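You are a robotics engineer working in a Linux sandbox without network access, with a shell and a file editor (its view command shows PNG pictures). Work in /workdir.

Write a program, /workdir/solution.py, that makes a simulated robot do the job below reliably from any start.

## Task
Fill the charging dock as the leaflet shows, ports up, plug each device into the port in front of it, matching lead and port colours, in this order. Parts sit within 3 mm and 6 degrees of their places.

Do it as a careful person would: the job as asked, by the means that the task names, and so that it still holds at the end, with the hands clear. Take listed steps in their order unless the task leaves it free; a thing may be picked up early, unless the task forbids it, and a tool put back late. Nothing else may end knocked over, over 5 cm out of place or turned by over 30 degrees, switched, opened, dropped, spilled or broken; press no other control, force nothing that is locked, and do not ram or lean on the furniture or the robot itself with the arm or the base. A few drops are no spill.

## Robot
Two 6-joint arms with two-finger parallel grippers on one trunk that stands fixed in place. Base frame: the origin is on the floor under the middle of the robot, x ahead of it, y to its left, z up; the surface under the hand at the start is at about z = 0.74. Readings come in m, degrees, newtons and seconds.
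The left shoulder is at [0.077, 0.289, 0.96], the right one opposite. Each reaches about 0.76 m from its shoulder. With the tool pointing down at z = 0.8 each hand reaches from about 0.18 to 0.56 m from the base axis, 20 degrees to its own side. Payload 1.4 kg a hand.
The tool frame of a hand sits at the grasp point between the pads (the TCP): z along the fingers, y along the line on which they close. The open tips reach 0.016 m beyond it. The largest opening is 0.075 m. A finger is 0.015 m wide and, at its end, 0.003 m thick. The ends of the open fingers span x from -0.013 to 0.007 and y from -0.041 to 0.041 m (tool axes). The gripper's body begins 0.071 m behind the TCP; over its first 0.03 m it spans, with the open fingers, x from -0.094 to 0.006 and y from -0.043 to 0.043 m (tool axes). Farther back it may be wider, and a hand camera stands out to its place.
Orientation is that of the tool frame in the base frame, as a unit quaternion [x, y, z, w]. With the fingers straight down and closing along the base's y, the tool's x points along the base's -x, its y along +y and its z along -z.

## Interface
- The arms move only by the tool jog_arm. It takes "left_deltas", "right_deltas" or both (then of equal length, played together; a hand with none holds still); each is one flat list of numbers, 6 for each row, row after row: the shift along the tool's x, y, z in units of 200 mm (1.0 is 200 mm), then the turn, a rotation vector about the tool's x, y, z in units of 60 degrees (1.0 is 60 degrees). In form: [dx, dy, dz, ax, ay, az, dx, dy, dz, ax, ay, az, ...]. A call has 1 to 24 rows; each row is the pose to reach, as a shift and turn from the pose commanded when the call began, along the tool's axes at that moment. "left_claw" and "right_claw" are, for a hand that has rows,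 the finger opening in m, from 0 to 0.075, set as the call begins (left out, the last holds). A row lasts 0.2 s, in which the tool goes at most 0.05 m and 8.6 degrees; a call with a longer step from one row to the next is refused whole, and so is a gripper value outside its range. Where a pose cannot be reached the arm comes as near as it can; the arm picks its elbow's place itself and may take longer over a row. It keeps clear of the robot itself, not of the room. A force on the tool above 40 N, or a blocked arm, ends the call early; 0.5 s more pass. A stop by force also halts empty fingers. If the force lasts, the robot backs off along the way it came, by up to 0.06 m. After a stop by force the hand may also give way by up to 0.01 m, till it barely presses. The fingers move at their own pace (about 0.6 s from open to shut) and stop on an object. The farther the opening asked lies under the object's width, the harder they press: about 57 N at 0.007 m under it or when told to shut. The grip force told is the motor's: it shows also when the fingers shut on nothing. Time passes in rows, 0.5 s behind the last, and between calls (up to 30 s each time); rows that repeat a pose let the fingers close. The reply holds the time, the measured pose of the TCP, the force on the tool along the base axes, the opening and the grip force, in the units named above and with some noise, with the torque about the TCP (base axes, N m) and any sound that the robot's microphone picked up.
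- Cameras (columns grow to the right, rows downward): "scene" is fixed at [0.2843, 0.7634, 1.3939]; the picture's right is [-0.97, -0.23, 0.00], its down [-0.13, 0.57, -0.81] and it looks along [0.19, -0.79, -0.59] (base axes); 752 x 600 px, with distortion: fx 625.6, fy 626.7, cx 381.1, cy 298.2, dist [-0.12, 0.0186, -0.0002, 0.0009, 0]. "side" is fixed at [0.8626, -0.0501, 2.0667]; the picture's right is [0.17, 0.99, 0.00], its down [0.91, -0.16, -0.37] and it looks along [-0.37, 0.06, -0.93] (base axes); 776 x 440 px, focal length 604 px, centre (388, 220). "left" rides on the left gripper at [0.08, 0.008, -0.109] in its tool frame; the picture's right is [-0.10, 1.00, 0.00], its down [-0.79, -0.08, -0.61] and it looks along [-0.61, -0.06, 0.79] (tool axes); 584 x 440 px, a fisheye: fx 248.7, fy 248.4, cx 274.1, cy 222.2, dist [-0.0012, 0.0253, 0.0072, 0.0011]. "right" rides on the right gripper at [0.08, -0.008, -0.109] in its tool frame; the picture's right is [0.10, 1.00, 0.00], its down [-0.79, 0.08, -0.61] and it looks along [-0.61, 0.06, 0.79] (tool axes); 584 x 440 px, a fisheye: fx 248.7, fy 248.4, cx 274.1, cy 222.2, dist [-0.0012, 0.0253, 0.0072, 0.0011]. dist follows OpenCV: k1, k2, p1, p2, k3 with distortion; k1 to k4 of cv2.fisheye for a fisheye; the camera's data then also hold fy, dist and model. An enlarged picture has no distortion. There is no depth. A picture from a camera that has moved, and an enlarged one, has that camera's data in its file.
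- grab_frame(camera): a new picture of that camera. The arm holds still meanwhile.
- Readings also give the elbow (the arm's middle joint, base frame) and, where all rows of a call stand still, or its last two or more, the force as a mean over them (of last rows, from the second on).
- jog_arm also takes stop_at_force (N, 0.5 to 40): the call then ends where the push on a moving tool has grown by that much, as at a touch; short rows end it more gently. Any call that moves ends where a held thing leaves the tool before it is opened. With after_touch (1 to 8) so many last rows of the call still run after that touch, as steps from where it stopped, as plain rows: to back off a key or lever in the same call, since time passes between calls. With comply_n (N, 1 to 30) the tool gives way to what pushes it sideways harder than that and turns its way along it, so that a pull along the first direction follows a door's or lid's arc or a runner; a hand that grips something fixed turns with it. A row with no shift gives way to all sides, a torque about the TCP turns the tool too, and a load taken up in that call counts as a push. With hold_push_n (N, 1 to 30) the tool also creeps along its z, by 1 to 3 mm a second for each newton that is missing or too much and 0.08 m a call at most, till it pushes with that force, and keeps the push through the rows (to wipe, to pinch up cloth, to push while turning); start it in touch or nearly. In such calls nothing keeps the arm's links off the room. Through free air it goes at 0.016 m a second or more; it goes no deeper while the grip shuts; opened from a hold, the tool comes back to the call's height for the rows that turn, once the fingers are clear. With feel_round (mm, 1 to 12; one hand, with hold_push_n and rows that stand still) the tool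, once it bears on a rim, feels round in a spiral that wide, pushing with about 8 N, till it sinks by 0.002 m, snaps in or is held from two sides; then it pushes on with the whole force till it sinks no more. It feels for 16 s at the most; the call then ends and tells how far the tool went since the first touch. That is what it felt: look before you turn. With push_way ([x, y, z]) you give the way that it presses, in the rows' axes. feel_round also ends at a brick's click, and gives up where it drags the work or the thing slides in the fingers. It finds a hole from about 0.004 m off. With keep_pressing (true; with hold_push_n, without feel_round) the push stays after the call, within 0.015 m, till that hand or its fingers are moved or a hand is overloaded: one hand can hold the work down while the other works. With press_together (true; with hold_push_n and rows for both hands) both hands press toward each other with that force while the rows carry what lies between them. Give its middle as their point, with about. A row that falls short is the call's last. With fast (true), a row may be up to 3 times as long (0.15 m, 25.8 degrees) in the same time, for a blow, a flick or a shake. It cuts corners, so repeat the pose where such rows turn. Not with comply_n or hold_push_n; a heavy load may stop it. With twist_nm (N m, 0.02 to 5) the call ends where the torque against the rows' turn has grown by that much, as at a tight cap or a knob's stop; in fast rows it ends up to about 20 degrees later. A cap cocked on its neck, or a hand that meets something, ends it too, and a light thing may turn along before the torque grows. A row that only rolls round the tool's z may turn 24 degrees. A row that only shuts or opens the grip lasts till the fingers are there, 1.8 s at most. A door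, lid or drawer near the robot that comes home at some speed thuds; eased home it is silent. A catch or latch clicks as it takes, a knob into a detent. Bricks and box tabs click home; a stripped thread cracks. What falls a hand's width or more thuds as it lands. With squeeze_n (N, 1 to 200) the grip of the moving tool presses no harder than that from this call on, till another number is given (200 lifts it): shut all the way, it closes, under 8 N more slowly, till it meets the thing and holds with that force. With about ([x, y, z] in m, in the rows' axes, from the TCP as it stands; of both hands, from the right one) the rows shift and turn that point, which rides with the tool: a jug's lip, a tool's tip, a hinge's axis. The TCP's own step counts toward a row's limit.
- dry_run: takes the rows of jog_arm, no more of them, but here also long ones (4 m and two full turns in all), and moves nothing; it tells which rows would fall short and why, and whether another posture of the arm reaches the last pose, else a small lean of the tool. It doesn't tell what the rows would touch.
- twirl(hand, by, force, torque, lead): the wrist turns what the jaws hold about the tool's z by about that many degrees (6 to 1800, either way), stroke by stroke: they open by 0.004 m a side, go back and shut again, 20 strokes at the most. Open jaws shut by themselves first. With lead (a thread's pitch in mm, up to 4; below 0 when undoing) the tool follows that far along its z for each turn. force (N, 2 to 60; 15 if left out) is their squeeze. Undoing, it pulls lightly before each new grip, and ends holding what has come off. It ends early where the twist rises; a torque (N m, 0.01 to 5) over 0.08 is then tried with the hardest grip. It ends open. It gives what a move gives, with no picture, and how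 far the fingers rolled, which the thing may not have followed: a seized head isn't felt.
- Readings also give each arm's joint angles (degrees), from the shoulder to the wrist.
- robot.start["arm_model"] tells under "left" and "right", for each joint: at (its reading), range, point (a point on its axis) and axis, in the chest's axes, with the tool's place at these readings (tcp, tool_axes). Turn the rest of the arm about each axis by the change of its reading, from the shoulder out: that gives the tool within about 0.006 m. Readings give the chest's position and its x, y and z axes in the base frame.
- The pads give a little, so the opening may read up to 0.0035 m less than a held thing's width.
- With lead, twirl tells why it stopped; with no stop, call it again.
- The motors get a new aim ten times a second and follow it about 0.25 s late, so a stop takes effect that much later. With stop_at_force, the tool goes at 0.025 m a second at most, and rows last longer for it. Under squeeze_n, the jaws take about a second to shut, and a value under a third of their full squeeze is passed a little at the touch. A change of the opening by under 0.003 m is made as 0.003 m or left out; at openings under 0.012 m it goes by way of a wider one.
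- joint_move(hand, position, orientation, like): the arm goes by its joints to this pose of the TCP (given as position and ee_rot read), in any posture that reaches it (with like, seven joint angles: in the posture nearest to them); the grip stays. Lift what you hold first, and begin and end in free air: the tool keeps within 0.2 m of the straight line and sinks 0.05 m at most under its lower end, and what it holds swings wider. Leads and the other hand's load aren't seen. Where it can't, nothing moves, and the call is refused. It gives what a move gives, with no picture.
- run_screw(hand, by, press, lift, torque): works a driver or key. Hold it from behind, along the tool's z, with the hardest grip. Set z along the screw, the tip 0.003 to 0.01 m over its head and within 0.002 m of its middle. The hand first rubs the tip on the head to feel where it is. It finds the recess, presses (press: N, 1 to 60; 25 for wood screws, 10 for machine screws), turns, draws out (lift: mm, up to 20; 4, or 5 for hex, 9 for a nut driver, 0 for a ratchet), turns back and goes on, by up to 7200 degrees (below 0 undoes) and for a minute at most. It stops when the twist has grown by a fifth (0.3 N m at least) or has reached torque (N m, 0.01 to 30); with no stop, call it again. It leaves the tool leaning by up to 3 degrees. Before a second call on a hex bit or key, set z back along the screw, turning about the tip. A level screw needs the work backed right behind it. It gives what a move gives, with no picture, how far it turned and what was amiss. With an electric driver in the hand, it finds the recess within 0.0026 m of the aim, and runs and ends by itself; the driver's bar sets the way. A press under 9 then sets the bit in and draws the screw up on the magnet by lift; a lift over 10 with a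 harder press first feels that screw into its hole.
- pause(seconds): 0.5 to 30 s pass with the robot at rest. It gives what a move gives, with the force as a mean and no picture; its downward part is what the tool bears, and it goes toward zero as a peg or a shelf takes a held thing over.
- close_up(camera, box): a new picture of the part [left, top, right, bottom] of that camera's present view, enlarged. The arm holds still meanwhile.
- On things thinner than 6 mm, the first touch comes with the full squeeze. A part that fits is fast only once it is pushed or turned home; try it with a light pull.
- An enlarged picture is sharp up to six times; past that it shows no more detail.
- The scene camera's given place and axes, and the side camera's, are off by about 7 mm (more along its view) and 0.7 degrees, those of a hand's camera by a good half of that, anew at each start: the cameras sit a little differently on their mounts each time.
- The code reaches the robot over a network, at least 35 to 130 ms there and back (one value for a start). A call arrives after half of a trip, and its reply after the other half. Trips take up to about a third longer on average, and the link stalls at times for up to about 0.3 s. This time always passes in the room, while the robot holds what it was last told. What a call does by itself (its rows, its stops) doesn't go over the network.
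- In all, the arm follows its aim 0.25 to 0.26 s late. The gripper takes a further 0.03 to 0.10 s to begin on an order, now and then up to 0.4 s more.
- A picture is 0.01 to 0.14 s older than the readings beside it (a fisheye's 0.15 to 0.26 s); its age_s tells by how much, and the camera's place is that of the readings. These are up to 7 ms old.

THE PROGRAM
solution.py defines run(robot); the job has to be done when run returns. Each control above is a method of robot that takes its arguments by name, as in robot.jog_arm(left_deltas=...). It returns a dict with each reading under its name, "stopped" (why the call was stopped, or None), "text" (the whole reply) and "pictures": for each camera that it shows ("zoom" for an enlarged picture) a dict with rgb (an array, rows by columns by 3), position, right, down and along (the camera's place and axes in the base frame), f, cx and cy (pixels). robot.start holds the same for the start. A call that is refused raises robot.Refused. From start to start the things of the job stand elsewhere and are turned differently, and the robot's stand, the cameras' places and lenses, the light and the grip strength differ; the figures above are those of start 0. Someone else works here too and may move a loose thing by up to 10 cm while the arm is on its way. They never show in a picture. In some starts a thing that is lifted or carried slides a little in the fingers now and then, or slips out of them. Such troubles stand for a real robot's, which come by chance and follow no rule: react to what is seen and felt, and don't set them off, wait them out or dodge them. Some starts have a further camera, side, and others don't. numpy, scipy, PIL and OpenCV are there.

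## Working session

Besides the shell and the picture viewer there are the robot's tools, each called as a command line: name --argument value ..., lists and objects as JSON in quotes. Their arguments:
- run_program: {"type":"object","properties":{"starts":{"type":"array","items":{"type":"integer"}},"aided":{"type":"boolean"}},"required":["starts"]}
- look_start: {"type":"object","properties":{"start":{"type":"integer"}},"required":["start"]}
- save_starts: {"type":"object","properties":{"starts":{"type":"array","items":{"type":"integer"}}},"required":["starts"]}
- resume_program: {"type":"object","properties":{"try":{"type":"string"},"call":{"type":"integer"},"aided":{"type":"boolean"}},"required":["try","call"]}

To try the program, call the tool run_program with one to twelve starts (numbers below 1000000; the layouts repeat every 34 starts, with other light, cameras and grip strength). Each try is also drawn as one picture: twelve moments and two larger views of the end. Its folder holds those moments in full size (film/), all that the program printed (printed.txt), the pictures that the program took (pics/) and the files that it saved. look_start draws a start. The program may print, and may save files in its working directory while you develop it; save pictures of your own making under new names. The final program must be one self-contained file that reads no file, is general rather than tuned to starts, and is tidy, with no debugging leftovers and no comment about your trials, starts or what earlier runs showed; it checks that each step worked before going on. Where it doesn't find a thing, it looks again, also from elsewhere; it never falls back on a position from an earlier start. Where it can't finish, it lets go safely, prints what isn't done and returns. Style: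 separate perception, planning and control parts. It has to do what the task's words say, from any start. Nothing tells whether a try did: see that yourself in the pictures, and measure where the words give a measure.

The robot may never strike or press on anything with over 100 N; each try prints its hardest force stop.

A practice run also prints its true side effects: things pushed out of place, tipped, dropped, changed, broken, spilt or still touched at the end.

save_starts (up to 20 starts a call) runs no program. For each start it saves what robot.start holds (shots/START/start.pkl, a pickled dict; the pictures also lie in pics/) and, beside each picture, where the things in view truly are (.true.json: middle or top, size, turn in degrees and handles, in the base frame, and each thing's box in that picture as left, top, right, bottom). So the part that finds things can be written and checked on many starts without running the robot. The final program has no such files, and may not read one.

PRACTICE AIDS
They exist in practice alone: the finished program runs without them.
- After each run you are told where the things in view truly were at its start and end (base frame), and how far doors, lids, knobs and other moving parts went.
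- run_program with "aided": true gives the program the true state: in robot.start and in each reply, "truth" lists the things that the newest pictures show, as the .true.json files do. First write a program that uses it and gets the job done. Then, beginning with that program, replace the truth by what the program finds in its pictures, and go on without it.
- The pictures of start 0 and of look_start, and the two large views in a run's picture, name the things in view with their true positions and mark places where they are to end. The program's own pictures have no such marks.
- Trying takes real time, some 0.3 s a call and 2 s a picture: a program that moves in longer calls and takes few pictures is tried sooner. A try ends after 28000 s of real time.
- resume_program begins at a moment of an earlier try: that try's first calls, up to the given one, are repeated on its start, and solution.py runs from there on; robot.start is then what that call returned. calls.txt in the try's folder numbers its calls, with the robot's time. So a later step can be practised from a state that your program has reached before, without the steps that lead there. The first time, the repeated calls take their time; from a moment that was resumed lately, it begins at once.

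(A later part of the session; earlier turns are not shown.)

```bash
cd /workdir && ls && wc -l src/*.py && cat src/00_head.py src/10_parts.py src/20_view.py
```

```text
an1.py
an10.py
an11.py
an12.py
an13.py
an14.py
an15.py
an16.py
an17.py
an18.py
an19.py
an2.py
an20.py
an21.py
an22.py
an23.py
an24.py
an25.py
an26.py
an27.py
an3.py
an4.py
an5.py
an6.py
an7.py
an8.py
an9.py
build.py
cal.pkl
cal2.pkl
cam.py
docks.pkl
ed.py
exp
fits.py
lib.py
lib_old.py
mont.py
pics
replay.py
res.py
rp.py
runs
shots
sm.py
snaps
solution.py
src
src_old
start0
tr.py
   169 src/00_head.py
   135 src/10_parts.py
   297 src/20_view.py
    55 src/30_dock.py
    15 src/32_fingers.py
   133 src/34_search.py
    65 src/36_fit.py
    43 src/38_leads.py
   177 src/40_scene.py
    80 src/50_kin.py
    88 src/52_calib.py
   129 src/54_plan.py
   119 src/56_grip.py
    85 src/58_places.py
   149 src/70_arm.py
   346 src/72_eyes.py
   204 src/80_hands.py
   157 src/90_job.py
  2446 total
"""Fill the charging dock as its leaflet shows and plug every device in."""
import contextlib
from dataclasses import dataclass, replace
import itertools

import cv2
import numpy as np
from scipy import ndimage
from scipy.sparse.csgraph import dijkstra
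from scipy.spatial import ConvexHull
from scipy.spatial.transform import Rotation

MM = 0.001
TABLE_Z = 0.74
X, Y, Z = np.eye(3)


class Setback(Exception):
    """A step did not go as planned; the job takes stock and tries again."""


# ======================================================================
# Geometry. A frame is a 4 x 4 matrix; most helpers also take stacks of them.
# ======================================================================

def unit(v):
    v = np.asarray(v, float)
    return v / np.maximum(np.linalg.norm(v, axis=-1, keepdims=True), 1e-12)


def dot(a, b):
    return np.sum(a * b, axis=-1)


def cross_matrix(vector):
    return np.cross(np.eye(3), np.asarray(vector, float)[..., None, :])


def spin(vector):
    """Rotation matrix of a rotation vector in radians."""
    angle, cross = np.linalg.norm(vector, axis=-1)[..., None, None] / np.pi, cross_matrix(vector)
    return np.eye(3) + np.sinc(angle) * cross + 0.5 * np.sinc(angle / 2) ** 2 * cross @ cross


def turn(axis, degrees):
    return spin(np.radians(degrees)[..., None] * np.asarray(axis, float))


def pose(position=(0, 0, 0), rotation=np.eye(3)):
    frame = np.zeros(np.broadcast_shapes(np.shape(position)[:-1], np.shape(rotation)[:-2]) + (4, 4))
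    frame[..., :3, :3], frame[..., :3, 3], frame[..., 3, 3] = rotation, position, 1
    return frame


def inverse(frame):
    return np.linalg.inv(frame)


def apply(frame, points):
    """Points carried by one frame; a stack of frames gives a stack of point sets."""
    shift = frame[:3, 3] if frame.ndim == 2 else frame[..., None, :3, 3]
    return np.asarray(points, float) @ frame[..., :3, :3].swapaxes(-1, -2) + shift


def shifted(frame, shift):
    """The frame moved along the axes that it is given in."""
    return pose(frame[..., :3, 3] + shift, frame[..., :3, :3])


def nudged(frame, step):
    """The frame shifted and turned about its own axes by a 6-vector."""
    return frame @ pose(step[..., :3], spin(step[..., 3:]))


def gap(frame, other):
    """The 6-vector that nudges one frame onto the other."""
    relative = inverse(frame) @ other
    return np.concatenate([relative[..., :3, 3], Rotation.from_matrix(relative[..., :3, :3]).as_rotvec()], -1)


def apart(frame, other):
    """Distance in metres and angle in degrees between two frames."""
    step = gap(frame, other)
    return np.linalg.norm(step[..., :3], axis=-1), np.degrees(np.linalg.norm(step[..., 3:], axis=-1))


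def adjoint(frame):
    """Carries a 6-vector from a frame's own axes to the axes that the frame is given in."""
    rotation = frame[:3, :3]
    return np.block([[rotation, cross_matrix(frame[:3, 3]) @ rotation], [np.zeros((3, 3)), rotation]])


def line(start, goal, step=10 * MM, degrees=4.0):
    """Frames on the straight way from one frame to another, without the first."""
    distance, angle = apart(start, goal)
    count = int(max(distance / step, angle / degrees)) + 1
    return nudged(start, np.arange(1, count + 1)[:, None] / count * gap(start, goal))


def flat_pose(x, y, z, yaw):
    return pose((x, y, z), turn(Z, yaw))


def yaw_of(frame):
    return np.degrees(np.arctan2(frame[1, 0], frame[0, 0]))


def wrap(degrees, period=360.0):
    return (degrees + period / 2) % period - period / 2


def spreads(shift_mm, turn_degrees):
    """Standard deviations of a 6-vector."""
    return np.r_[np.broadcast_to(shift_mm, 3) * MM, np.radians(np.broadcast_to(turn_degrees, 3))]


def lattice(xs, ys, zs):
    return np.array(list(itertools.product(xs, ys, zs)), float)


CUBE = lattice(*[(-0.5, 0.5)] * 3)


class Solid:
    """A convex body, given by its corners and the planes of its faces."""

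    def __init__(self, corners, normals, offsets):
        self.corners, self.normals, self.offsets = corners, normals, offsets

    @staticmethod
    def box(frame, size):
        size = np.asarray(size, float)
        return Solid(CUBE * size, np.vstack([np.eye(3), -np.eye(3)]), np.tile(size / 2, 2)).placed(frame)

    @staticmethod
    def rod(start, end, width):
        along = unit(end - start)
        across = unit(np.cross(along, np.eye(3)[np.abs(along).argmin()]))
        frame = pose((start + end) / 2, np.c_[across, np.cross(along, across), along])
        return Solid.box(frame, (width, width, np.linalg.norm(end - start) + width))

    @staticmethod
    def hull(corners):
        planes = np.unique(ConvexHull(corners).equations.round(6), axis=0)
        return Solid(corners, planes[:, :3], -planes[:, 3])

    def placed(self, frame):
        normals = self.normals @ frame[:3, :3].T
        return Solid(apply(frame, self.corners), normals, self.offsets + normals @ frame[:3, 3])

    def distance(self, points):
        """How far points lie outside a box; below zero inside."""
        heights = points @ self.normals.T - self.offsets
        return np.linalg.norm(np.maximum(heights, 0), axis=-1) + np.minimum(heights.max(-1), 0)

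    def entry(self, eye, points, margin=0.0):
        """At what share of the way from the eye to each point the body, grown by a margin, begins."""
        height = eye @ self.normals.T - self.offsets - margin
        rate = (points - eye) @ self.normals.T
        crossing = -height / np.where(np.abs(rate) < 1e-12, 1e-12, rate)
        enter = np.maximum(np.where(rate < 0, crossing, 0).max(-1), 0)
        return np.where(enter < np.where(rate >= 0, crossing, np.inf).min(-1), enter, np.inf)


def in_sight(eye, points, solids, margin=MM):
    seen = np.ones(points.shape[:-1], bool)
    for solid in solids:
        seen &= solid.entry(eye, points, margin) >= 1
    return seen

# ======================================================================
# The parts, by their own measures
# ======================================================================
# Dock frame: origin in the middle of the top face, x from the ports to the pockets,
# y toward the red port, z up.

DOCK_SIZE = np.array([140, 260, 36]) * MM
DOCK_SOLIDS = [Solid.box(pose(-DOCK_SIZE[2] / 2 * Z), DOCK_SIZE), Solid.box(pose((0, 0, -0.032)), (0.026, 0.306, 0.008))]
ROW_X = 27 * MM
PORT_X = -43 * MM
SLOT_Y = np.array([112, 56, 0, -56, -112]) * MM
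BAY_Y = np.array([84, 28, -28, -84]) * MM
SLOT_SIZE = np.array([56.7, 5.7]) * MM
POCKET_SIZES = np.array([[60.2, 11.3], [59.2, 27.2], [47.2, 18.2], [41.2, 33.2]]) * MM
SLOT_DEPTH, POCKET_DEPTH = 16 * MM, 22 * MM
COLOURS = ("red", "white", "blue", "yellow")
RING_SIZE = np.array([30, 36, 1]) * MM
SOCKET_RIM = np.array([5.2, 11.0]) * MM
CORD_RADIUS, LEAD_LENGTH = 1.75 * MM, 0.38


@dataclass
class Tint:
    """A colour as multiples of the table's red, green and blue, and how far its logarithms stray."""
    ratios: tuple
    hue_spread: float = 0.22
    shade_spread: float = 0.45


TINTS = {
    "table": Tint((1.0, 1.0, 1.0), 0.025), "dock": Tint((0.43, 0.47, 0.58)), "hole": Tint((0.15, 0.16, 0.2)),
    "red": Tint((1.0, 0.38, 0.35), 0.25), "white": Tint((0.98, 1.005, 1.07), 0.033, 0.4),
    "blue": Tint((0.3, 0.62, 1.25), 0.3), "yellow": Tint((1.15, 1.0, 0.38), 0.25),
    "teal": Tint((0.25, 0.5, 0.55), 0.2), "pink": Tint((0.86, 0.64, 0.72), 0.08),
    "grey": Tint((0.66, 0.675, 0.725), 0.04), "black": Tint((0.17, 0.17, 0.17), 0.3, 0.7),
    "wood": Tint((0.84, 0.71, 0.55), 0.06), "finger": Tint((0.3, 0.3, 0.33)),
}


@dataclass
class Block:
    """A box with rounded edges."""
    centre: np.ndarray
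    size: np.ndarray
    rounding: float
    tint: str

    @staticmethod
    def upright(x, y, low, high, rounding, tint):
        """A block on the z axis; measures in millimetres."""
        return Block(np.array([0, 0, low + high]) / 2 * MM, np.array([x, y, high - low]) * MM, rounding * MM, tint)

    def solid(self):
        return Solid.box(pose(self.centre), self.size)


@dataclass(eq=False)
class Shape:
    """A loose part. Its frame sits at the end that goes in first, with the dock's axes when it is in place."""
    name: str
    blocks: list
    has_port: bool = False

    @property
    def body(self):
        return self.blocks[0]

    @property
    def size(self):
        return np.r_[self.body.size[:2], self.body.centre[2] + self.body.size[2] / 2]

    @property
    def is_plug(self):
        return len(self.blocks) > 1

    @property
    def tip(self):
        """The length of a plug's metal end."""
        return self.blocks[1].size[2]

    @property
    def marks(self):
        """Points that tell a plug's ends apart, each with 1 where the lead's colour shows and 0 where not."""
        if not self.is_plug:
            return np.zeros((0, 4))
        behind = [(0, 0, self.size[2] + z * MM, 1) for z in (2.5, 6, 9.5)]
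        return np.array(behind + [(0, 0, z * MM, 0) for z in (-4, -2, 3)])

    def solid(self, frame):
        return Solid.box(frame @ pose(self.size[2] / 2 * Z), self.size)

    def skin(self):
        """Points all over the part's edges and faces."""
        points = lattice(*(np.linspace(-0.5, 0.5, int(extent / (9 * MM)) + 2) for extent in self.size))
        return (points[np.abs(points).max(1) == 0.5] + 0.5 * Z) * self.size


DIVIDER = Shape("divider", [Block.upright(55.5, 4.5, 0, 60, 1.3, "grey")])
RACK = Shape("rack", [Block.upright(80, 219, 0, 20.5, 0.3, "wood")])
RACK_SLOTS = pose(lattice([0], np.arange(-88, 93, 36), [5]) * MM)
DEVICES = (
    Shape("phone", [Block.upright(59, 10, 0, 124, 2, "black")], True),
    Shape("big battery pack", [Block.upright(58, 26, 0, 104, 2.5, "white")], True),
    Shape("slim battery pack", [Block.upright(46, 17, 0, 92, 2, "pink")], True),
    Shape("speaker", [Block.upright(40, 32, 0, 80, 2.5, "teal")], True),
)
WIDE_PLUGS = tuple(Shape(f"wide {colour} plug", [Block.upright(9, 16.8, 8.7, 34.4, 1.6, colour),
                                                 Block.upright(4.5, 12, 0, 8.7, 0.4, "")]) for colour in COLOURS)
NARROW_PLUGS = tuple(Shape(f"narrow {colour} plug", [Block.upright(7.5, 12.9, 6.5, 32.2, 1.3, colour),
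                                                     Block.upright(2.7, 8.4, 0, 6.5, 0.4, "")]) for colour in COLOURS)


# The gripper, in the tool frame: a finger's reach toward -x and its thickness at each z, in millimetres.
FINGER_Z, FINGER_BACK, FINGER_THICKNESS = (-71, -62, -12, 15.5), (-94, -85, -31, -5), (28, 28, 7.7, 3)
FINGER_FRONT = 6
WIDE_OPEN = 0.075
PALM = Solid.box(pose((-0.044, 0, -0.086)), (0.1, 0.1, 0.03))
WRIST_SOLIDS = [Solid.box(pose((-0.044, 0, -0.16)), (0.075, 0.075, 0.13)),
                Solid.box(pose((0.05, 0, -0.118)), (0.11, 0.04, 0.035))]
ROBOT_STAND = [Solid.box(pose((0.05, y, 0.87)), (0.11, 0.11, 0.26)) for y in (-0.3, 0.3)]
ROBOT_STAND.append(Solid.box(pose((-0.02, 0, 0.8)), (0.37, 0.9, 0.2)))


def finger_section(z, opening, across=2):
    """Points around both fingers at one depth."""
    xs = np.linspace(np.interp(z, FINGER_Z, FINGER_BACK), FINGER_FRONT, across)
    points = lattice(xs, (0, np.interp(z, FINGER_Z, FINGER_THICKNESS)), [z]) * MM + opening / 2 * Y
    return points, points * (1, -1, 1)


def gripper_solids(opening):
    sections = [finger_section(z, opening) for z in FINGER_Z]
    return [PALM] + [Solid.hull(np.vstack([section[side] for section in chosen]))
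                     for side in (0, 1) for chosen in (sections[:3], sections[2:])]

# ======================================================================
# Perception: pictures and edge fitting
# ======================================================================

class View:
    """A picture with its lens, and the camera's pose in the base frame."""

    def __init__(self, picture, table=None):
        self.rgb = picture["rgb"]
        self.height, self.width = self.rgb.shape[:2]
        self.focal = np.array([picture["f"], picture.get("fy", picture["f"])], float)
        self.centre = np.array([picture["cx"], picture["cy"]], float)
        self.lens = picture.get("model")
        self.dist = np.array(picture.get("dist", []), float)
        axes = np.array([picture["right"], picture["down"], picture["along"]], float).T
        self.told = pose(picture["position"], Rotation.from_matrix(axes).as_matrix())
        self.frame = self.told
        self.blockers = []
        self.image = cv2.GaussianBlur(self.rgb.astype(np.float32), (0, 0), 0.7)
        self.table = self.table_colour() if table is None else table
        colours = self.image[::5, ::5].reshape(-1, 3)
        for _ in range(2):
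            bare = likeness(colours / self.table, "table") > 0.5
            if bare.mean() > 0.12:
                self.table = np.median(colours[bare], axis=0)

    @property
    def eye(self):
        return self.frame[:3, 3]

    def pixels(self, points):
        """Pixels of points that are given in the camera's own axes."""
        points = np.asarray(points, float)
        side, depth = points[..., :2], points[..., 2:]
        if self.lens == "fisheye":
            radius = np.maximum(np.linalg.norm(side, axis=-1, keepdims=True), 1e-9)
            angle = np.arctan2(radius, depth)
            flat = side / radius * angle * np.polyval(np.r_[self.dist[::-1], 1], angle ** 2)
            return np.where(angle < 1.13, flat * self.focal + self.centre, -1e4)
        flat = side / np.maximum(depth, 1e-4)
        if self.lens:
            k1, k2, p1, p2, k3 = self.dist
            x, y = flat[..., 0], flat[..., 1]
            r2 = np.minimum(x * x + y * y, 1.5)
            gain = 1 + r2 * (k1 + r2 * (k2 + r2 * k3))
            flat = np.stack([x * gain + 2 * p1 * x * y + p2 * (r2 + 2 * x * x),
                             y * gain + p1 * (r2 + 2 * y * y) + 2 * p2 * x * y], -1)
        return np.clip(flat * self.focal + self.centre, -1e4, 1e4)

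    def project(self, points):
        return self.pixels(apply(inverse(self.frame), points))

    def rays(self, pixels):
        """Unit directions, in the base frame, of the lines of sight through pixels."""
        pixels = np.asarray(pixels, float).reshape(-1, 1, 2)
        matrix = np.array([[self.focal[0], 0, self.centre[0]], [0, self.focal[1], self.centre[1]], [0, 0, 1]])
        if self.lens == "fisheye":
            flat = cv2.fisheye.undistortPoints(pixels, matrix, self.dist)
        else:
            flat = cv2.undistortPoints(pixels, matrix, self.dist if self.lens else None)
        flat = flat.reshape(-1, 2)
        return unit(np.c_[flat, np.ones(len(flat))]) @ self.frame[:3, :3].T

    def on_level(self, pixels, z):
        rays = self.rays(pixels)
        return self.eye + rays * ((z - self.eye[2]) / np.minimum(rays[:, 2], -1e-3))[:, None]

    def shows(self, pixels, margin=2):
        u, v = pixels[..., 0], pixels[..., 1]
        return (u >= margin) & (v >= margin) & (u < self.width - 1 - margin) & (v < self.height - 1 - margin)

    def sees(self, points, others=()):
        """Whether points are in the picture, and hidden neither by the robot nor by other solids."""
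        return (self.shows(self.project(points)) & in_sight(self.eye, points, self.blockers)
                & in_sight(self.eye, points, others, -0.3 * MM))

    def box_around(self, points, margin):
        """The part of the picture that holds some points, no smaller than enlarging is worth."""
        pixels = self.project(points)
        pixels = pixels[pixels[:, 0] > -1e3]
        if not len(pixels):
            raise Setback("the camera looks the wrong way")
        size = np.array([self.width, self.height]) - 1
        low, high = np.clip(pixels.min(0) - margin, 0, size), np.clip(pixels.max(0) + margin, 0, size)
        half = np.maximum((high - low) / 2, 42)
        middle = np.clip((low + high) / 2, half, size - half)
        return [int(value) for value in np.r_[middle - half, middle + half]]

    def sample(self, pixels, layer=None):
        """Values of the picture, or of a layer of the same size, between pixels."""
        layer = self.image if layer is None else layer
        flat = pixels.reshape(-1, 2).astype(np.float32)
        padded = np.resize(flat, (len(flat) // 256 + 1, 256, 2))
        values = cv2.remap(layer, padded[..., 0], padded[..., 1], cv2.INTER_LINEAR)
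        values = values.reshape((-1,) + layer.shape[2:])[:len(flat)]
        return values.reshape(pixels.shape[:-1] + layer.shape[2:])

    def table_colour(self):
        """The commonest light colour among the pixels that look at the work area."""
        pixels = self.project(level_grid((0.2, 0.7), (-0.55, 0.5), TABLE_Z, 0.006))
        colours = self.sample(pixels[self.shows(pixels)])
        if len(colours) < 30:
            colours = self.image[::6, ::6].reshape(-1, 3)
        light = colours[colours[:, 1] > 0.6 * np.percentile(colours[:, 1], 90)]
        return np.maximum(np.median(light, axis=0), 1.0)


def level_grid(xs, ys, z, step):
    x, y = np.meshgrid(np.arange(*xs, step), np.arange(*ys, step), indexing="ij")
    return np.stack([x, y, np.full_like(x, z)], -1)


def likeness(ratios, name):
    """How much colours, as multiples of the table's, resemble a tint under some shading."""
    tint = TINTS[name]
    logs = np.log(np.maximum(ratios, 0.02) / tint.ratios)
    shade = logs.mean(-1)
    hue = np.sum((logs - shade[..., None]) ** 2, -1)
    return np.exp(-0.5 * (hue / tint.hue_spread ** 2 + (shade / tint.shade_spread) ** 2))


@dataclass
class Edges:
    """Points on edges, each with the edge's direction and a direction across it.

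    `contrast` is the change of colour to expect when crossing that way, zero if unknown.
    `inside` then names the tint that is left behind, if that is known. `inward` limits the
    search on that side, where another edge runs close by.
    """
    points: np.ndarray
    along: np.ndarray
    across: np.ndarray
    contrast: np.ndarray
    inside: np.ndarray
    inward: np.ndarray

    @staticmethod
    def line(start, end, across, inside="", outside="", step=2 * MM, inward=np.inf):
        start, end = np.asarray(start, float), np.asarray(end, float)
        count = max(3, int(np.linalg.norm(end - start) / step))
        points = start + (np.arange(count)[:, None] + 0.5) / count * (end - start)
        contrast = np.subtract(TINTS[outside].ratios, TINTS[inside].ratios) if outside else np.zeros(3)
        directions = (np.tile(unit(v), (count, 1)) for v in (end - start, across, contrast))
        return Edges(points, *directions, np.full(count, "" if outside else inside, "U12"), np.full(count, inward))

    @staticmethod
    def rectangle(centre, size, inside="", outside="", corner=MM, step=2 * MM):
        """The outline of a level rectangle, short of its corners."""
        sides = []
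        for (out, run), sign in itertools.product(((0, 1), (1, 0)), (-1, 1)):
            middle = np.asarray(centre, float) + sign * size[out] / 2 * np.eye(3)[out]
            half = (size[run] / 2 - corner) * np.eye(3)[run]
            sides.append(Edges.line(middle - half, middle + half, sign * np.eye(3)[out], inside, outside, step))
        return Edges.join(sides)

    @staticmethod
    def join(parts):
        return Edges(*(np.concatenate(column) for column in zip(*(vars(part).values() for part in parts))))

    def placed(self, frame):
        rotation = frame[:3, :3].T
        return replace(self, points=apply(frame, self.points), along=self.along @ rotation, across=self.across @ rotation)

    def __getitem__(self, chosen):
        return Edges(*(column[chosen] for column in vars(self).values()))


@dataclass
class Matches:
    """Where the edges of a model were found in one view."""
    view: View
    points: np.ndarray
    pixels: np.ndarray
    normals: np.ndarray
    weights: np.ndarray
    sought: int

    def errors(self, frame):
        return np.sum((self.view.project(apply(frame, self.points)) - self.pixels) * self.normals, -1)


def match_edges(view, edges, frame, reach, faintest=2.0):
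    """Looks across each edge of a model, up to `reach` metres either way, for a colour step."""
    to_camera = inverse(view.frame) @ frame
    points = apply(to_camera, edges.points)
    pixels = view.pixels(points)
    tangents = unit(view.pixels(apply(to_camera, edges.points + 0.2 * MM * edges.along)) - pixels)
    normals = tangents[:, ::-1] * [1, -1]
    outward = np.sum((view.pixels(apply(to_camera, edges.points + 0.2 * MM * edges.across)) - pixels) * normals, -1)
    normals = normals * np.where(outward < 0, -1, 1)[:, None]
    shown = view.shows(pixels, 4) & (points[:, 2] > 0.02) & in_sight(view.eye, apply(frame, edges.points), view.blockers)
    if not shown.any():
        return Matches(view, edges.points[shown], pixels[shown], normals[shown], np.zeros(0), 0)
    edges, pixels, tangents, normals = edges[shown], pixels[shown], tangents[shown], normals[shown]
    scale = view.focal[0] / np.median(np.linalg.norm(points[shown], axis=1))
    span = float(np.clip(reach * scale, 2.0, 70))
    offsets = np.arange(-np.ceil(span) - 1.5, np.ceil(span) + 1.6, 0.5)
    spots = pixels[:, None] + offsets[:, None] * normals[:, None]
    profile = sum(view.sample(spots + k * tangents[:, None]) for k in (-1.5, 0, 1.5)) / 3
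    slope = profile[:, 2:] - profile[:, :-2]
    known = np.any(edges.contrast != 0, axis=1)
    strength = np.where(known[:, None], np.einsum("nkc,nc->nk", slope, edges.contrast),
                        np.linalg.norm(slope, axis=-1))
    strength = strength * (view.shows(spots[:, 2:], 2) & view.shows(spots[:, :-2], 2))
    before, middle, after = strength[:, :-2], strength[:, 1:-1], strength[:, 2:]
    offsets = offsets[2:-2]
    peaks = (middle >= before) & (middle > after) & (middle > faintest) & (offsets > -1.5 - scale * edges.inward[:, None])
    merit = peaks * np.sqrt(np.maximum(middle, 0)) * np.exp(-0.5 * (offsets / (0.8 * span)) ** 2)
    for name in set(edges.inside) - {""}:
        own = edges.inside == name
        like = np.pad(likeness(profile[own] / view.table, name), ((0, 0), (3, 3)), "edge")
        merit[own] *= 0.1 + like[:, :-10] * (1 - 0.7 * like[:, 10:])
    rows, best = np.arange(len(merit)), merit.argmax(1)
    found = merit[rows, best] > 0
    before, middle, after = before[rows, best], middle[rows, best], after[rows, best]
    offset = offsets[best] + 0.25 * (before - after) / np.minimum(before - 2 * middle + after, -1e-6)
    weights = np.clip(middle / 8.0, 0.2, 1.0)
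    return Matches(view, edges.points[found], (pixels + offset[:, None] * normals)[found],
                   normals[found], weights[found], len(found))


@dataclass
class Fit:
    """A fitted pose, the information on its nudges, and how well the edges bear it out."""
    frame: np.ndarray
    information: np.ndarray
    support: float
    count: int

    def spread(self):
        """Largest standard deviation of the position, in metres."""
        covariance = np.linalg.inv(self.information + 1e-3 * np.eye(6))
        return float(np.sqrt(np.linalg.eigvalsh(covariance[:3, :3])[-1]))


def fit_pose(views, model, guess, prior, reaches, start=None, edge_noise=1.8):
    """Moves a model from its guessed pose onto the edges of the views.

    `model(view, frame)` gives the edges to expect, `prior` the standard deviations of the
    guess along its own axes, `reaches` the search width of each round in metres.
    """
    frame = guess if start is None else start
    steps = np.diag([1e-5] * 3 + [1e-4] * 3)
    stiffness = np.diag(1 / np.asarray(prior) ** 2)
    for reach in reaches:
        found = [match_edges(view, model(view, frame), frame, reach) for view in views]
        weights = np.concatenate([m.weights for m in found])
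        if len(weights) < 8:
            return Fit(frame, np.zeros((6, 6)), 0.0, 0)
        widths = np.concatenate([np.full(len(m.weights), reach * m.view.focal[0] / np.linalg.norm(
            m.view.eye - frame[:3, 3])) for m in found])
        for share in (0.6, 0.35, 0.2, 0.12):
            errors = np.concatenate([m.errors(frame) for m in found])
            slopes = np.stack([(np.concatenate([m.errors(nudged(frame, s)) for m in found]) - errors) / s.sum()
                               for s in steps], 1)
            trust = weights / (1 + (errors / np.maximum(share * widths, 0.7)) ** 2) ** 2 / edge_noise ** 2
            information = slopes.T @ (slopes * trust[:, None])
            pull = stiffness @ gap(frame, guess) - slopes.T @ (trust * errors)
            frame = nudged(frame, np.linalg.solve(information + stiffness, pull))
    close = np.abs(np.concatenate([m.errors(frame) for m in found])) < np.maximum(0.15 * widths, 1.0)
    return Fit(frame, information, close.sum() / sum(m.sought for m in found), int(close.sum()))



def outline(block, eye):
    """The silhouette of a block with rounded edges, for an eye given in the block's part frame."""
    inner, sides = block.size / 2 - block.rounding, []
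    for run, signs in itertools.product(range(3), itertools.product((-1, 1), repeat=2)):
        along, corner = np.eye(3)[run], np.roll(np.r_[0, signs], run)
        middle = block.centre + corner * inner
        across = unit(np.cross(along, eye - middle))
        across = across * np.sign(across @ corner)
        if np.all(across * corner >= 0):
            face = np.sum(block.size * np.abs(across) * ((eye - middle) * corner < 0))
            middle, half = middle + block.rounding * across, inner[run] - 0.3 * MM
            sides.append(Edges.line(middle - half * along, middle + half * along, across, block.tint,
                                    step=max(half / 8, 0.2 * MM), inward=face / 2))
    return Edges.join(sides)


def socket_edges(shape):
    return Edges.rectangle(shape.size[2] * Z, SOCKET_RIM, corner=0.7 * MM, step=MM)


def shape_edges(shape, view, frame, others=()):
    """The edges of a part that a view should show, with other solids standing around."""
    eye = apply(inverse(frame), view.eye)
    parts = []
    for block in shape.blocks:
        edges = outline(block, eye)
        rest = [other.solid() for other in shape.blocks if other is not block]
        parts.append(edges[in_sight(eye, edges.points, rest, 0.0)])
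    if shape.has_port and eye[2] > shape.size[2] + 10 * MM:
        parts.append(socket_edges(shape))
    edges = Edges.join(parts)
    return edges[in_sight(view.eye, apply(frame, edges.points), others, -0.5 * MM)]
```

```bash
cd /workdir && cat src/34_search.py src/36_fit.py src/38_leads.py src/40_scene.py
```

```text
# ======================================================================
# Perception: searching for a part by its colour and silhouette
# ======================================================================

STANDING = np.eye(3)[None]
LYING = np.array([turn(X, 90), turn(Y, 90)])


class Evidence:
    """How much each pixel of a view looks like a tint, and how far the sight is free there.

    `solids` stand in the way, and so may anything of the `veils` tints. `alike` are known things
    of the same tint, which tell nothing new.
    """
    COARSE = 4

    def __init__(self, view, tint, solids, alike=(), veils=()):
        self.view = view
        ratios = cv2.GaussianBlur(view.image, (0, 0), 0.6) / view.table
        own = likeness(ratios, tint)
        self.layer = (own / (own + likeness(ratios, "table") + 0.12)).astype(np.float32)
        columns, rows = np.meshgrid(np.arange(0, view.width + self.COARSE, self.COARSE),
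                                    np.arange(0, view.height + self.COARSE, self.COARSE))
        ahead = view.eye + view.rays(np.stack([columns, rows], -1))
        depth = np.min([solid.entry(view.eye, ahead) for solid in [*view.blockers, *solids]], 0, initial=9.0)
        for solid in alike:
            depth[solid.entry(view.eye, ahead, MM) <= depth + 3 * MM] = 0
        coarse = view.sample(np.stack([columns, rows], -1).reshape(-1, 2)) / view.table
        for veil in veils:
            depth[likeness(coarse, veil) > 0.25 + likeness(coarse, "table")] = 0
        self.depth = ndimage.minimum_filter(depth.reshape(rows.shape), 2).astype(np.float32)

    def read(self, points, layer=None):
        """The layer's values at points, and whether they are in sight."""
        pixels = self.view.project(points)
        free = self.view.sample(pixels / self.COARSE, self.depth) + 4 * MM
        seen = self.view.shows(pixels) & (np.linalg.norm(points - self.view.eye, axis=-1) < free)
        return self.view.sample(pixels, self.layer if layer is None else layer), seen

    def girth(self, points):
        """The radius of the largest ball around each point that would show the tint all over."""
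        inside = cv2.distanceTransform((self.layer > 0.45).astype(np.uint8), cv2.DIST_L2, 3)
        radius, seen = self.read(points, inside)
        return radius * np.linalg.norm(points - self.view.eye, axis=-1) / self.view.focal[0], seen


def agreement(shape, frames, evidence, margin):
    """How well the views bear out a part at each of a stack of poses, from below 0 up to 1."""
    block, axes = shape.body, frames[:, :3, :3].swapaxes(1, 2)
    centres, half = apply(frames, block.centre[None]), block.size / 2 - 0.3 * block.rounding
    core = apply(frames, block.centre + np.vstack([CUBE * (0.5, 0.3, 0.7), [(0, 0, 0)]]) * block.size)
    spots = apply(frames, shape.marks[:, :3])
    stations = np.array([-0.75, -0.25, 0.25, 0.75])[:, None] * (axes * half[:, None])[:, :, None, None]
    total, weight = np.zeros(len(frames)), np.full(len(frames), 0.25)
    for witness in evidence:
        sight = centres - witness.view.eye
        distance = np.linalg.norm(sight, axis=-1)
        across = np.cross(axes, unit(sight))
        lengths = np.linalg.norm(across, axis=-1) * np.sqrt(half)
        lengths = (lengths / lengths.sum(1, keepdims=True) / 8)[:, :, None, None]
        across = unit(across)
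        corners = (np.sign(across @ axes.swapaxes(1, 2)) * (1 - np.eye(3)) * half) @ axes
        sides = np.array([-1, 1])[:, None, None]
        rim = centres[:, None, None] + stations + sides * corners[:, :, None, None]
        step = np.maximum(margin, 1.3 * distance / witness.view.focal[0])[..., None, None, None]
        step = step * sides * across[:, :, None, None]
        (inner, inner_seen), (outer, outer_seen) = witness.read(rim - step), witness.read(rim + step)
        seen = lengths * (inner_seen & outer_seen)
        filled, core_seen = witness.read(core)
        marked, marks_seen = witness.read(spots)
        total += np.sum(seen * (inner - outer), axis=(1, 2, 3)) - 0.5 * np.mean(core_seen * np.maximum(0.75 - filled, 0), 1)
        total -= 0.07 * np.sum(marks_seen * np.maximum(np.abs(marked - shape.marks[:, 3]) - 0.25, 0), 1)
        weight += 0.85 * seen.sum(axis=(1, 2, 3)) + 0.15 * core_seen.mean(1)
    return total / weight


def blobs(shape, evidence, low, high, count):
    """Points in a box where the views agree on a lump of the part's colour and thickness."""
    thickness, widest = np.sort(shape.body.size)[:2]
    step = np.clip(thickness / 2, 3.5 * MM, 8 * MM)
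    grid = np.stack(np.meshgrid(*(np.arange(a, b, step) for a, b in zip(low, high)), indexing="ij"), -1)
    votes, voters = np.zeros(grid.shape[:3]), np.full(grid.shape[:3], 1.5)
    for witness in evidence:
        radius, seen = witness.girth(grid)
        votes += seen * (np.minimum(radius / (0.38 * thickness), 1) ** 2 * (radius < 0.8 * widest) - 0.3 * (radius == 0))
        voters += seen
    votes = ndimage.gaussian_filter(votes / voters, 0.8)
    peaks = (votes == ndimage.maximum_filter(votes, int(shape.body.size[2] / step * 0.6) | 1)) & (votes > 0.1)
    return grid[peaks][np.argsort(-votes[peaks])[:count]]


def evolve(shape, frames, evidence, freedom, random):
    """Breeds poses toward the best agreement. `freedom` tells which of the base's six axes may change."""
    size = shape.body.size
    for share in (1.0, 0.7, 0.5, 0.35, 0.25, 0.17, 0.1, 0.06):
        margin = np.clip(share * 0.12 * size.max(), 0.05 * size.max(), 0.45 * size.min())
        scores = agreement(shape, frames, evidence, margin)
        best = np.argsort(-scores)[:max(4, int(24 * share))]
        parents = frames[np.resize(best, 160)]
        steps = random.normal(size=(160, 6)) * freedom * share * np.r_[[0.2 * size.max()] * 3, [0.45] * 3]
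        steps *= random.random((160, 6)) < 0.6
        steps[:len(best)] = 0
        middles = apply(parents, shape.body.centre[None])[:, 0] + steps[:, :3]
        frames = pose(middles, spin(steps[:, 3:]) @ parents[:, :3, :3]) @ pose(-shape.body.centre)
    return float(scores[best[0]]), frames[0]


def resting(shape, stance, middles, yaws, level=TABLE_Z):
    """Poses of a part that rests on a level in a stance, with its middle above given points."""
    height = np.abs(stance[2]) @ shape.body.size / 2
    middles = np.asarray(middles) * (1, 1, 0) + (level + height) * Z
    return pose(middles, turn(Z, yaws) @ stance) @ pose(-shape.body.centre)


def search(shape, evidence, low, high, stances, tumbling=False, count=5):
    """Likely poses of a part in a box, each with its agreement and whether it rests flat, the best first."""
    random, size, broods = np.random.default_rng(0), shape.body.size, []
    for blob in blobs(shape, evidence, low, high, 4 * count):
        scatter = blob + random.normal(size=(300, 3)) * 0.12 * size.max()
        for stance in stances:
            if blob[2] < TABLE_Z + np.abs(stance[2]) @ size + 12 * MM:
                broods.append((resting(shape, stance, scatter, random.uniform(0, 360, 300)), True))
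        if tumbling:
            broods.append((pose(scatter, Rotation.random(300, random_state=random).as_matrix()) @ pose(-shape.body.centre), False))
    broods.sort(key=lambda brood: -agreement(shape, brood[0], evidence, 0.45 * size.min()).max())
    found = []
    for flat in (True, False):
        for frames in [frames for frames, rests in broods if rests == flat][:count]:
            score, frame = evolve(shape, frames, evidence, np.array([1, 1, 0, 0, 0, 1]) if flat else np.ones(6), random)
            found.append((score + 0.03 * flat, frame, flat))
    return sorted(found, key=lambda entry: -entry[0])


# ======================================================================
# Perception: measuring a part whose pose is roughly known
# ======================================================================

FINE_REACHES = (4 * MM, 3 * MM, 2 * MM, 1.2 * MM, 0.8 * MM)
WIDE_REACHES = (11 * MM, 7 * MM, *FINE_REACHES)


def fit_part(views, shape, guess, pivot, prior, others, reaches=FINE_REACHES):
    """Fits a part's edges. `prior` tells how far it may shift and turn along the axes of the `pivot` frame."""
    inside = inverse(pivot) @ guess
    fit = fit_pose(views, lambda view, frame: shape_edges(shape, view, frame @ inside, others).placed(inside),
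                   pivot, prior, reaches)
    carry = adjoint(inside)
    return Fit(fit.frame @ inside, carry.T @ fit.information @ carry, fit.support, fit.count)


def best_fit(views, shape, guess, pivot, prior, slack, others, enough):
    """Fits a part near its guessed pose. Unless that has `enough` support, climbs on in steps as long as `slack`."""
    best, inside = fit_part(views, shape, guess, pivot, prior, others, FINE_REACHES[1:]), inverse(pivot) @ guess
    to_beat = best.support + 0.1
    for attempt, step in enumerate(np.random.default_rng(0).normal(size=(20, 6)) * slack):
        if best.support > (0.86 if attempt else enough):
            break
        start = nudged(best.frame @ inverse(inside), step * (attempt > 0))
        fit = fit_part(views, shape, start @ inside, start, slack, others, WIDE_REACHES[min(attempt, 1):])
        if fit.support > to_beat and fit.count > 0.9 * best.count:
            best, to_beat = fit, fit.support + 0.03
    return best


def port_up(view, shape, frame, others):
    """A device's pose, turned end for end if the view shows that its port is at the other end."""
    ends = frame, frame @ pose(shape.size[2] * Z, turn(X, 180))
    for end, other_end in (ends, ends[::-1]):
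        rim = socket_edges(shape)
        points = apply(end, rim.points)
        if unit(view.eye - points[0]) @ end[:3, 2] > 0.4 and view.sees(points, others).all():
            found = match_edges(view, rim, end, 2.5 * MM, faintest=9.0)
            return end if len(found.points) > 0.4 * found.sought else other_end
    return frame


def colour_share(views, shape, frame, others):
    """How much of what the views show of a part's place has the part's colour."""
    block = shape.body
    points = apply(frame, block.centre + lattice(*[(-0.3, -0.1, 0.1, 0.3)] * 3) * block.size)
    ratios = np.vstack([view.sample(view.project(points[view.sees(points, others)])) / view.table for view in views])
    return float(np.mean(likeness(ratios, block.tint) > 0.08 + likeness(ratios, "table"))) if len(ratios) else 0.0


def anchor(view, edges, others, shift_mm):
    """Moves a view so that edges of known place show where they belong. Tells whether that worked."""
    edges = edges[view.sees(edges.points, others)]
    if len(edges.points) < 25:
        return False
    middle = pose(edges.points.mean(0))
    model = edges.placed(inverse(middle))
    fit = fit_pose([view], lambda *_: model, middle, spreads(shift_mm, 0.15 * shift_mm), (2.2 * shift_mm * MM, *FINE_REACHES))
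    print("   anchor", round(fit.support, 2), fit.count, gap(middle, fit.frame) * U)
    if fit.support > 0.5:
        view.frame = middle @ inverse(fit.frame) @ view.frame
    return fit.support > 0.5


# ======================================================================
# Perception: leads
# ======================================================================

def plug_poses(shape, views, evidence, spot, others):
    """Likely poses of a plug near a spot, each with a merit that grows with its colour's and its edges' agreement."""
    low, high = np.maximum(spot - 0.045, (-1, -1, TABLE_Z + 3 * MM)), spot + (0.045, 0.045, 0.025)
    for score, frame, flat in search(shape, evidence, low, high, LYING, tumbling=True, count=4):
        pivot, prior = pose(apply(frame, shape.body.centre)), spreads([2, 2, 1.5], [1.5, 1.5, 5] if flat else 5)
        fits = [fit_part([view], shape, frame, pivot, prior, others, FINE_REACHES[1:4]) for view in views]
        yield score + 0.1 * flat + sum(fit.support * fit.count for fit in fits) / max(sum(fit.count for fit in fits), 40), frame


def cord_filters(yaw):
    """Weights, on a grid of millimetres, that average along a cord and over the strip on either side of it."""
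    cells = lattice(range(-13, 14), range(-13, 14), [0]) @ turn(Z, yaw)
    along, across = (cells[:, k].reshape(27, 27) for k in (0, 1))
    bands = [np.clip(half + 0.5 - np.abs(across - middle), 0, 1) * (np.abs(along) < 7.5) for middle, half in ((0, 1), (-7, 2.5), (7, 2.5))]
    return [(band / band.sum()).astype(np.float32) for band in bands]


def cord_points(views, colour, low, high, solids):
    """Points where all views that see them show a cord on the table with room beside it, and its direction there."""
    grid, yaws = level_grid((low[0], high[0]), (low[1], high[1]), TABLE_Z + CORD_RADIUS, MM), np.arange(0, 180, 15.0)
    sharp, weakest, voters = 0.0, 1.0, 0
    for view in views:
        ratios = view.sample(view.project(grid)) / view.table
        own, table = likeness(ratios, colour), likeness(ratios, "table")
        anything = np.max([likeness(ratios, name) for name in (*COLOURS, "black")], 0)
        own, anything = ((layer / (layer + table + 0.12)).astype(np.float32) for layer in (own, anything))
        ridges = []
        for middle, *sides in map(cord_filters, yaws):
            ridges.append(cv2.filter2D(own, -1, middle) - np.maximum(*(cv2.filter2D(anything, -1, side) for side in sides)))
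        seen = ndimage.minimum_filter(np.kron(view.sees(grid[::4, ::4], solids), np.ones((4, 4), bool))[:len(grid), :grid.shape[1]], 13)
        sharp = sharp + np.maximum(ridges, 0) * seen
        weakest = np.minimum(weakest, np.where(seen, ndimage.maximum_filter(np.array(ridges), (3, 5, 5), mode="wrap"), 1))
        voters = voters + seen
    merit = sharp / np.maximum(voters, 1) * (weakest > 0.17) * (voters >= min(2, len(views)))
    best = merit.max(0)
    peaks = (best == ndimage.maximum_filter(best, 5)) & (best > 0.17)
    return grid[peaks], yaws[merit.argmax(0)[peaks]]


# ======================================================================
# Perception: what is known of the table
# ======================================================================

UNEXPLORED = Solid.box(pose((0.5, 0, 0.81)), (0.64, 1.2, 0.15))
TABLE_AREA = np.array([(0.195, -0.66), (0.8, 0.62)])


@dataclass(eq=False)
class Place:
    """Where a part can be left: on the table, or `depth` deep in its `host`. A deep place without one is in the dock."""
    seat: np.ndarray
    depth: float = 0.0
    host: "Part" = None
    fee: float = 0.0

    @property
    def frame(self):
        return self.seat if self.host is None else self.host.frame @ self.seat


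@dataclass(eq=False)
class Part:
    """A loose thing. It has no frame while it is lost or held, and no place unless it was left in one."""
    shape: Shape
    frame: np.ndarray = None
    place: Place = None

    @property
    def middle(self):
        return apply(self.frame, self.shape.body.centre)

    @property
    def depth(self):
        return self.place.depth if self.place else 0.0

    @property
    def solid(self):
        return self.shape.solid(self.frame)

    @property
    def standing(self):
        return self.frame is not None and self.frame[2, 2] > 0.9

    def sits_in(self, places):
        """Whether the part is in one of some places, the right way up and all the way down."""
        if self.place not in places or not self.standing:
            return False
        return abs((inverse(self.place.frame) @ self.frame)[2, 3]) < (1.0 if self.shape.is_plug else 3.0) * MM


@dataclass(eq=False)
class Lead:
    """A lead's plugs, and the dock's port and the device's socket that they belong in."""
    wide: Part
    narrow: Part
    port: Place
    socket: Place
    handled: bool = False

    @property
    def colour(self):
        return self.wide.shape.body.tint

    @property
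    def ends(self):
        return (self.wide, self.port), (self.narrow, self.socket)

    @property
    def open_ends(self):
        return [(plug, goal) for plug, goal in self.ends if not plug.sits_in([goal])]

    @property
    def loose_plugs(self):
        return [plug for plug in (self.wide, self.narrow) if not plug.depth]

    @property
    def waiting_spot(self):
        """Where on the table a plug is handiest for this lead's port."""
        return apply(self.port.frame, (-0.13, -0.08, 0))[:2]

    def tether(self, plug=None):
        """Where the cord leaves a seated plug, other than the given one; None if there is none."""
        tails = [apply(other.frame, other.shape.size[2] * Z) for other, _ in self.ends if other.depth and other is not plug]
        return tails[0] if tails else None

    def distance_to_tips(self, points):
        tips = [plug.frame[:3, 3] for plug in self.loose_plugs if plug.frame is not None]
        return np.linalg.norm(points[:, None] - tips, axis=-1).min(1)

    def stir(self):
        """Forgets where the loose plugs were: the cord drags them along."""
        for plug in self.loose_plugs:
            plug.frame = plug.place = None


class Scene:
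    """The dock and the parts, in a base frame that is pinned to the dock."""

    def __init__(self):
        self.dock, self.slots, self.pockets, self.leads = None, [], [], []
        self.rack = Part(RACK)
        self.rack_slots = [Place(slot, RACK.size[2] - slot[2, 3], self.rack) for slot in RACK_SLOTS]
        self.dividers = [Part(DIVIDER, None, place) for place in self.rack_slots[1:]]
        self.devices = [Part(DEVICES[0], None, self.rack_slots[0])] + [Part(shape) for shape in DEVICES[1:]]
        self.plugs = []
        self.cells = level_grid(*TABLE_AREA.T, TABLE_Z, 4 * MM)
        self.bare = np.zeros(self.cells.shape[:2], bool)
        self.surveyed = False

    @property
    def parts(self):
        return [self.rack, *self.dividers, *self.devices, *self.plugs]

    def set_dock(self, frame):
        self.dock = frame
        self.slots, self.pockets, ports = (
            [Place(frame @ pose((x, y, -depth)), depth) for y in ys]
            for x, ys, depth in ((ROW_X, SLOT_Y, SLOT_DEPTH), (ROW_X, BAY_Y, POCKET_DEPTH), (PORT_X, BAY_Y, WIDE_PLUGS[0].tip)))
        for wide, narrow, port, device in zip(WIDE_PLUGS, NARROW_PLUGS, ports, self.devices):
            socket = Place(pose((device.shape.size[2] - narrow.tip) * Z), narrow.tip, device)
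            self.leads.append(Lead(Part(wide), Part(narrow), port, socket))
            self.plugs += self.leads[-1].loose_plugs

    def set_rack(self, frame):
        """Puts the rack somewhere, with all that stands in it."""
        self.rack.frame = frame
        for part in self.within(self.rack_slots):
            part.frame = part.place.frame

    def lead_of(self, plug):
        return next(lead for lead in self.leads if plug in (lead.wide, lead.narrow))

    def within(self, places):
        return [part for part in self.parts if part.place in places]

    def empty(self, places):
        return [place for place in places if not any(part.place is place for part in self.parts)]

    def solids(self, *without):
        """Everything of known place, but for some parts."""
        solids = [part.solid for part in self.parts if part.frame is not None and part not in without]
        if self.dock is not None:
            solids += [solid.placed(self.dock) for solid in DOCK_SOLIDS]
        return solids + ROBOT_STAND

    def obstacles(self, *without):
        """What an arm has to keep clear of: till the next survey after a surprise, that is the whole table."""
        return self.solids(*without) + [UNEXPLORED] * (not self.surveyed)

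    def landmarks(self, place, view):
        """The edges of what a deep place is in."""
        host = place.host
        if host is None:
            return DOCK_EDGES.placed(self.dock)
        edges = shape_edges(host.shape, view, host.frame)
        return (Edges.join([edges, RACK_EDGES]) if host is self.rack else edges).placed(host.frame)

    def note_bare(self, view):
        """Keeps track of where nothing lies on the table."""
        ratios = cv2.GaussianBlur(view.image, (0, 0), 0.8) / view.table
        other = np.max([likeness(ratios, name) for name in (*COLOURS, "black")], 0)
        bare = view.sample(view.project(self.cells), (other < 0.1 + 1.5 * likeness(ratios, "table")).astype(np.float32))
        seen = view.sees(self.cells, self.solids())
        self.bare[seen] = bare[seen] > 0.5

    def free_spots(self, part, room):
        """Points of the table with nothing else within some distance."""
        free = self.bare.copy()
        if part.frame is not None:
            free |= part.solid.distance(self.cells + 3 * MM * Z) < 8 * MM
        for solid in self.solids(part):
            free &= solid.distance(self.cells + 3 * MM * Z) > 6 * MM
        spots = ndimage.distance_transform_edt(np.pad(free, 1), 4 * MM)[1:-1, 1:-1] > room
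        return self.cells[::7, ::7][spots[::7, ::7]]
```

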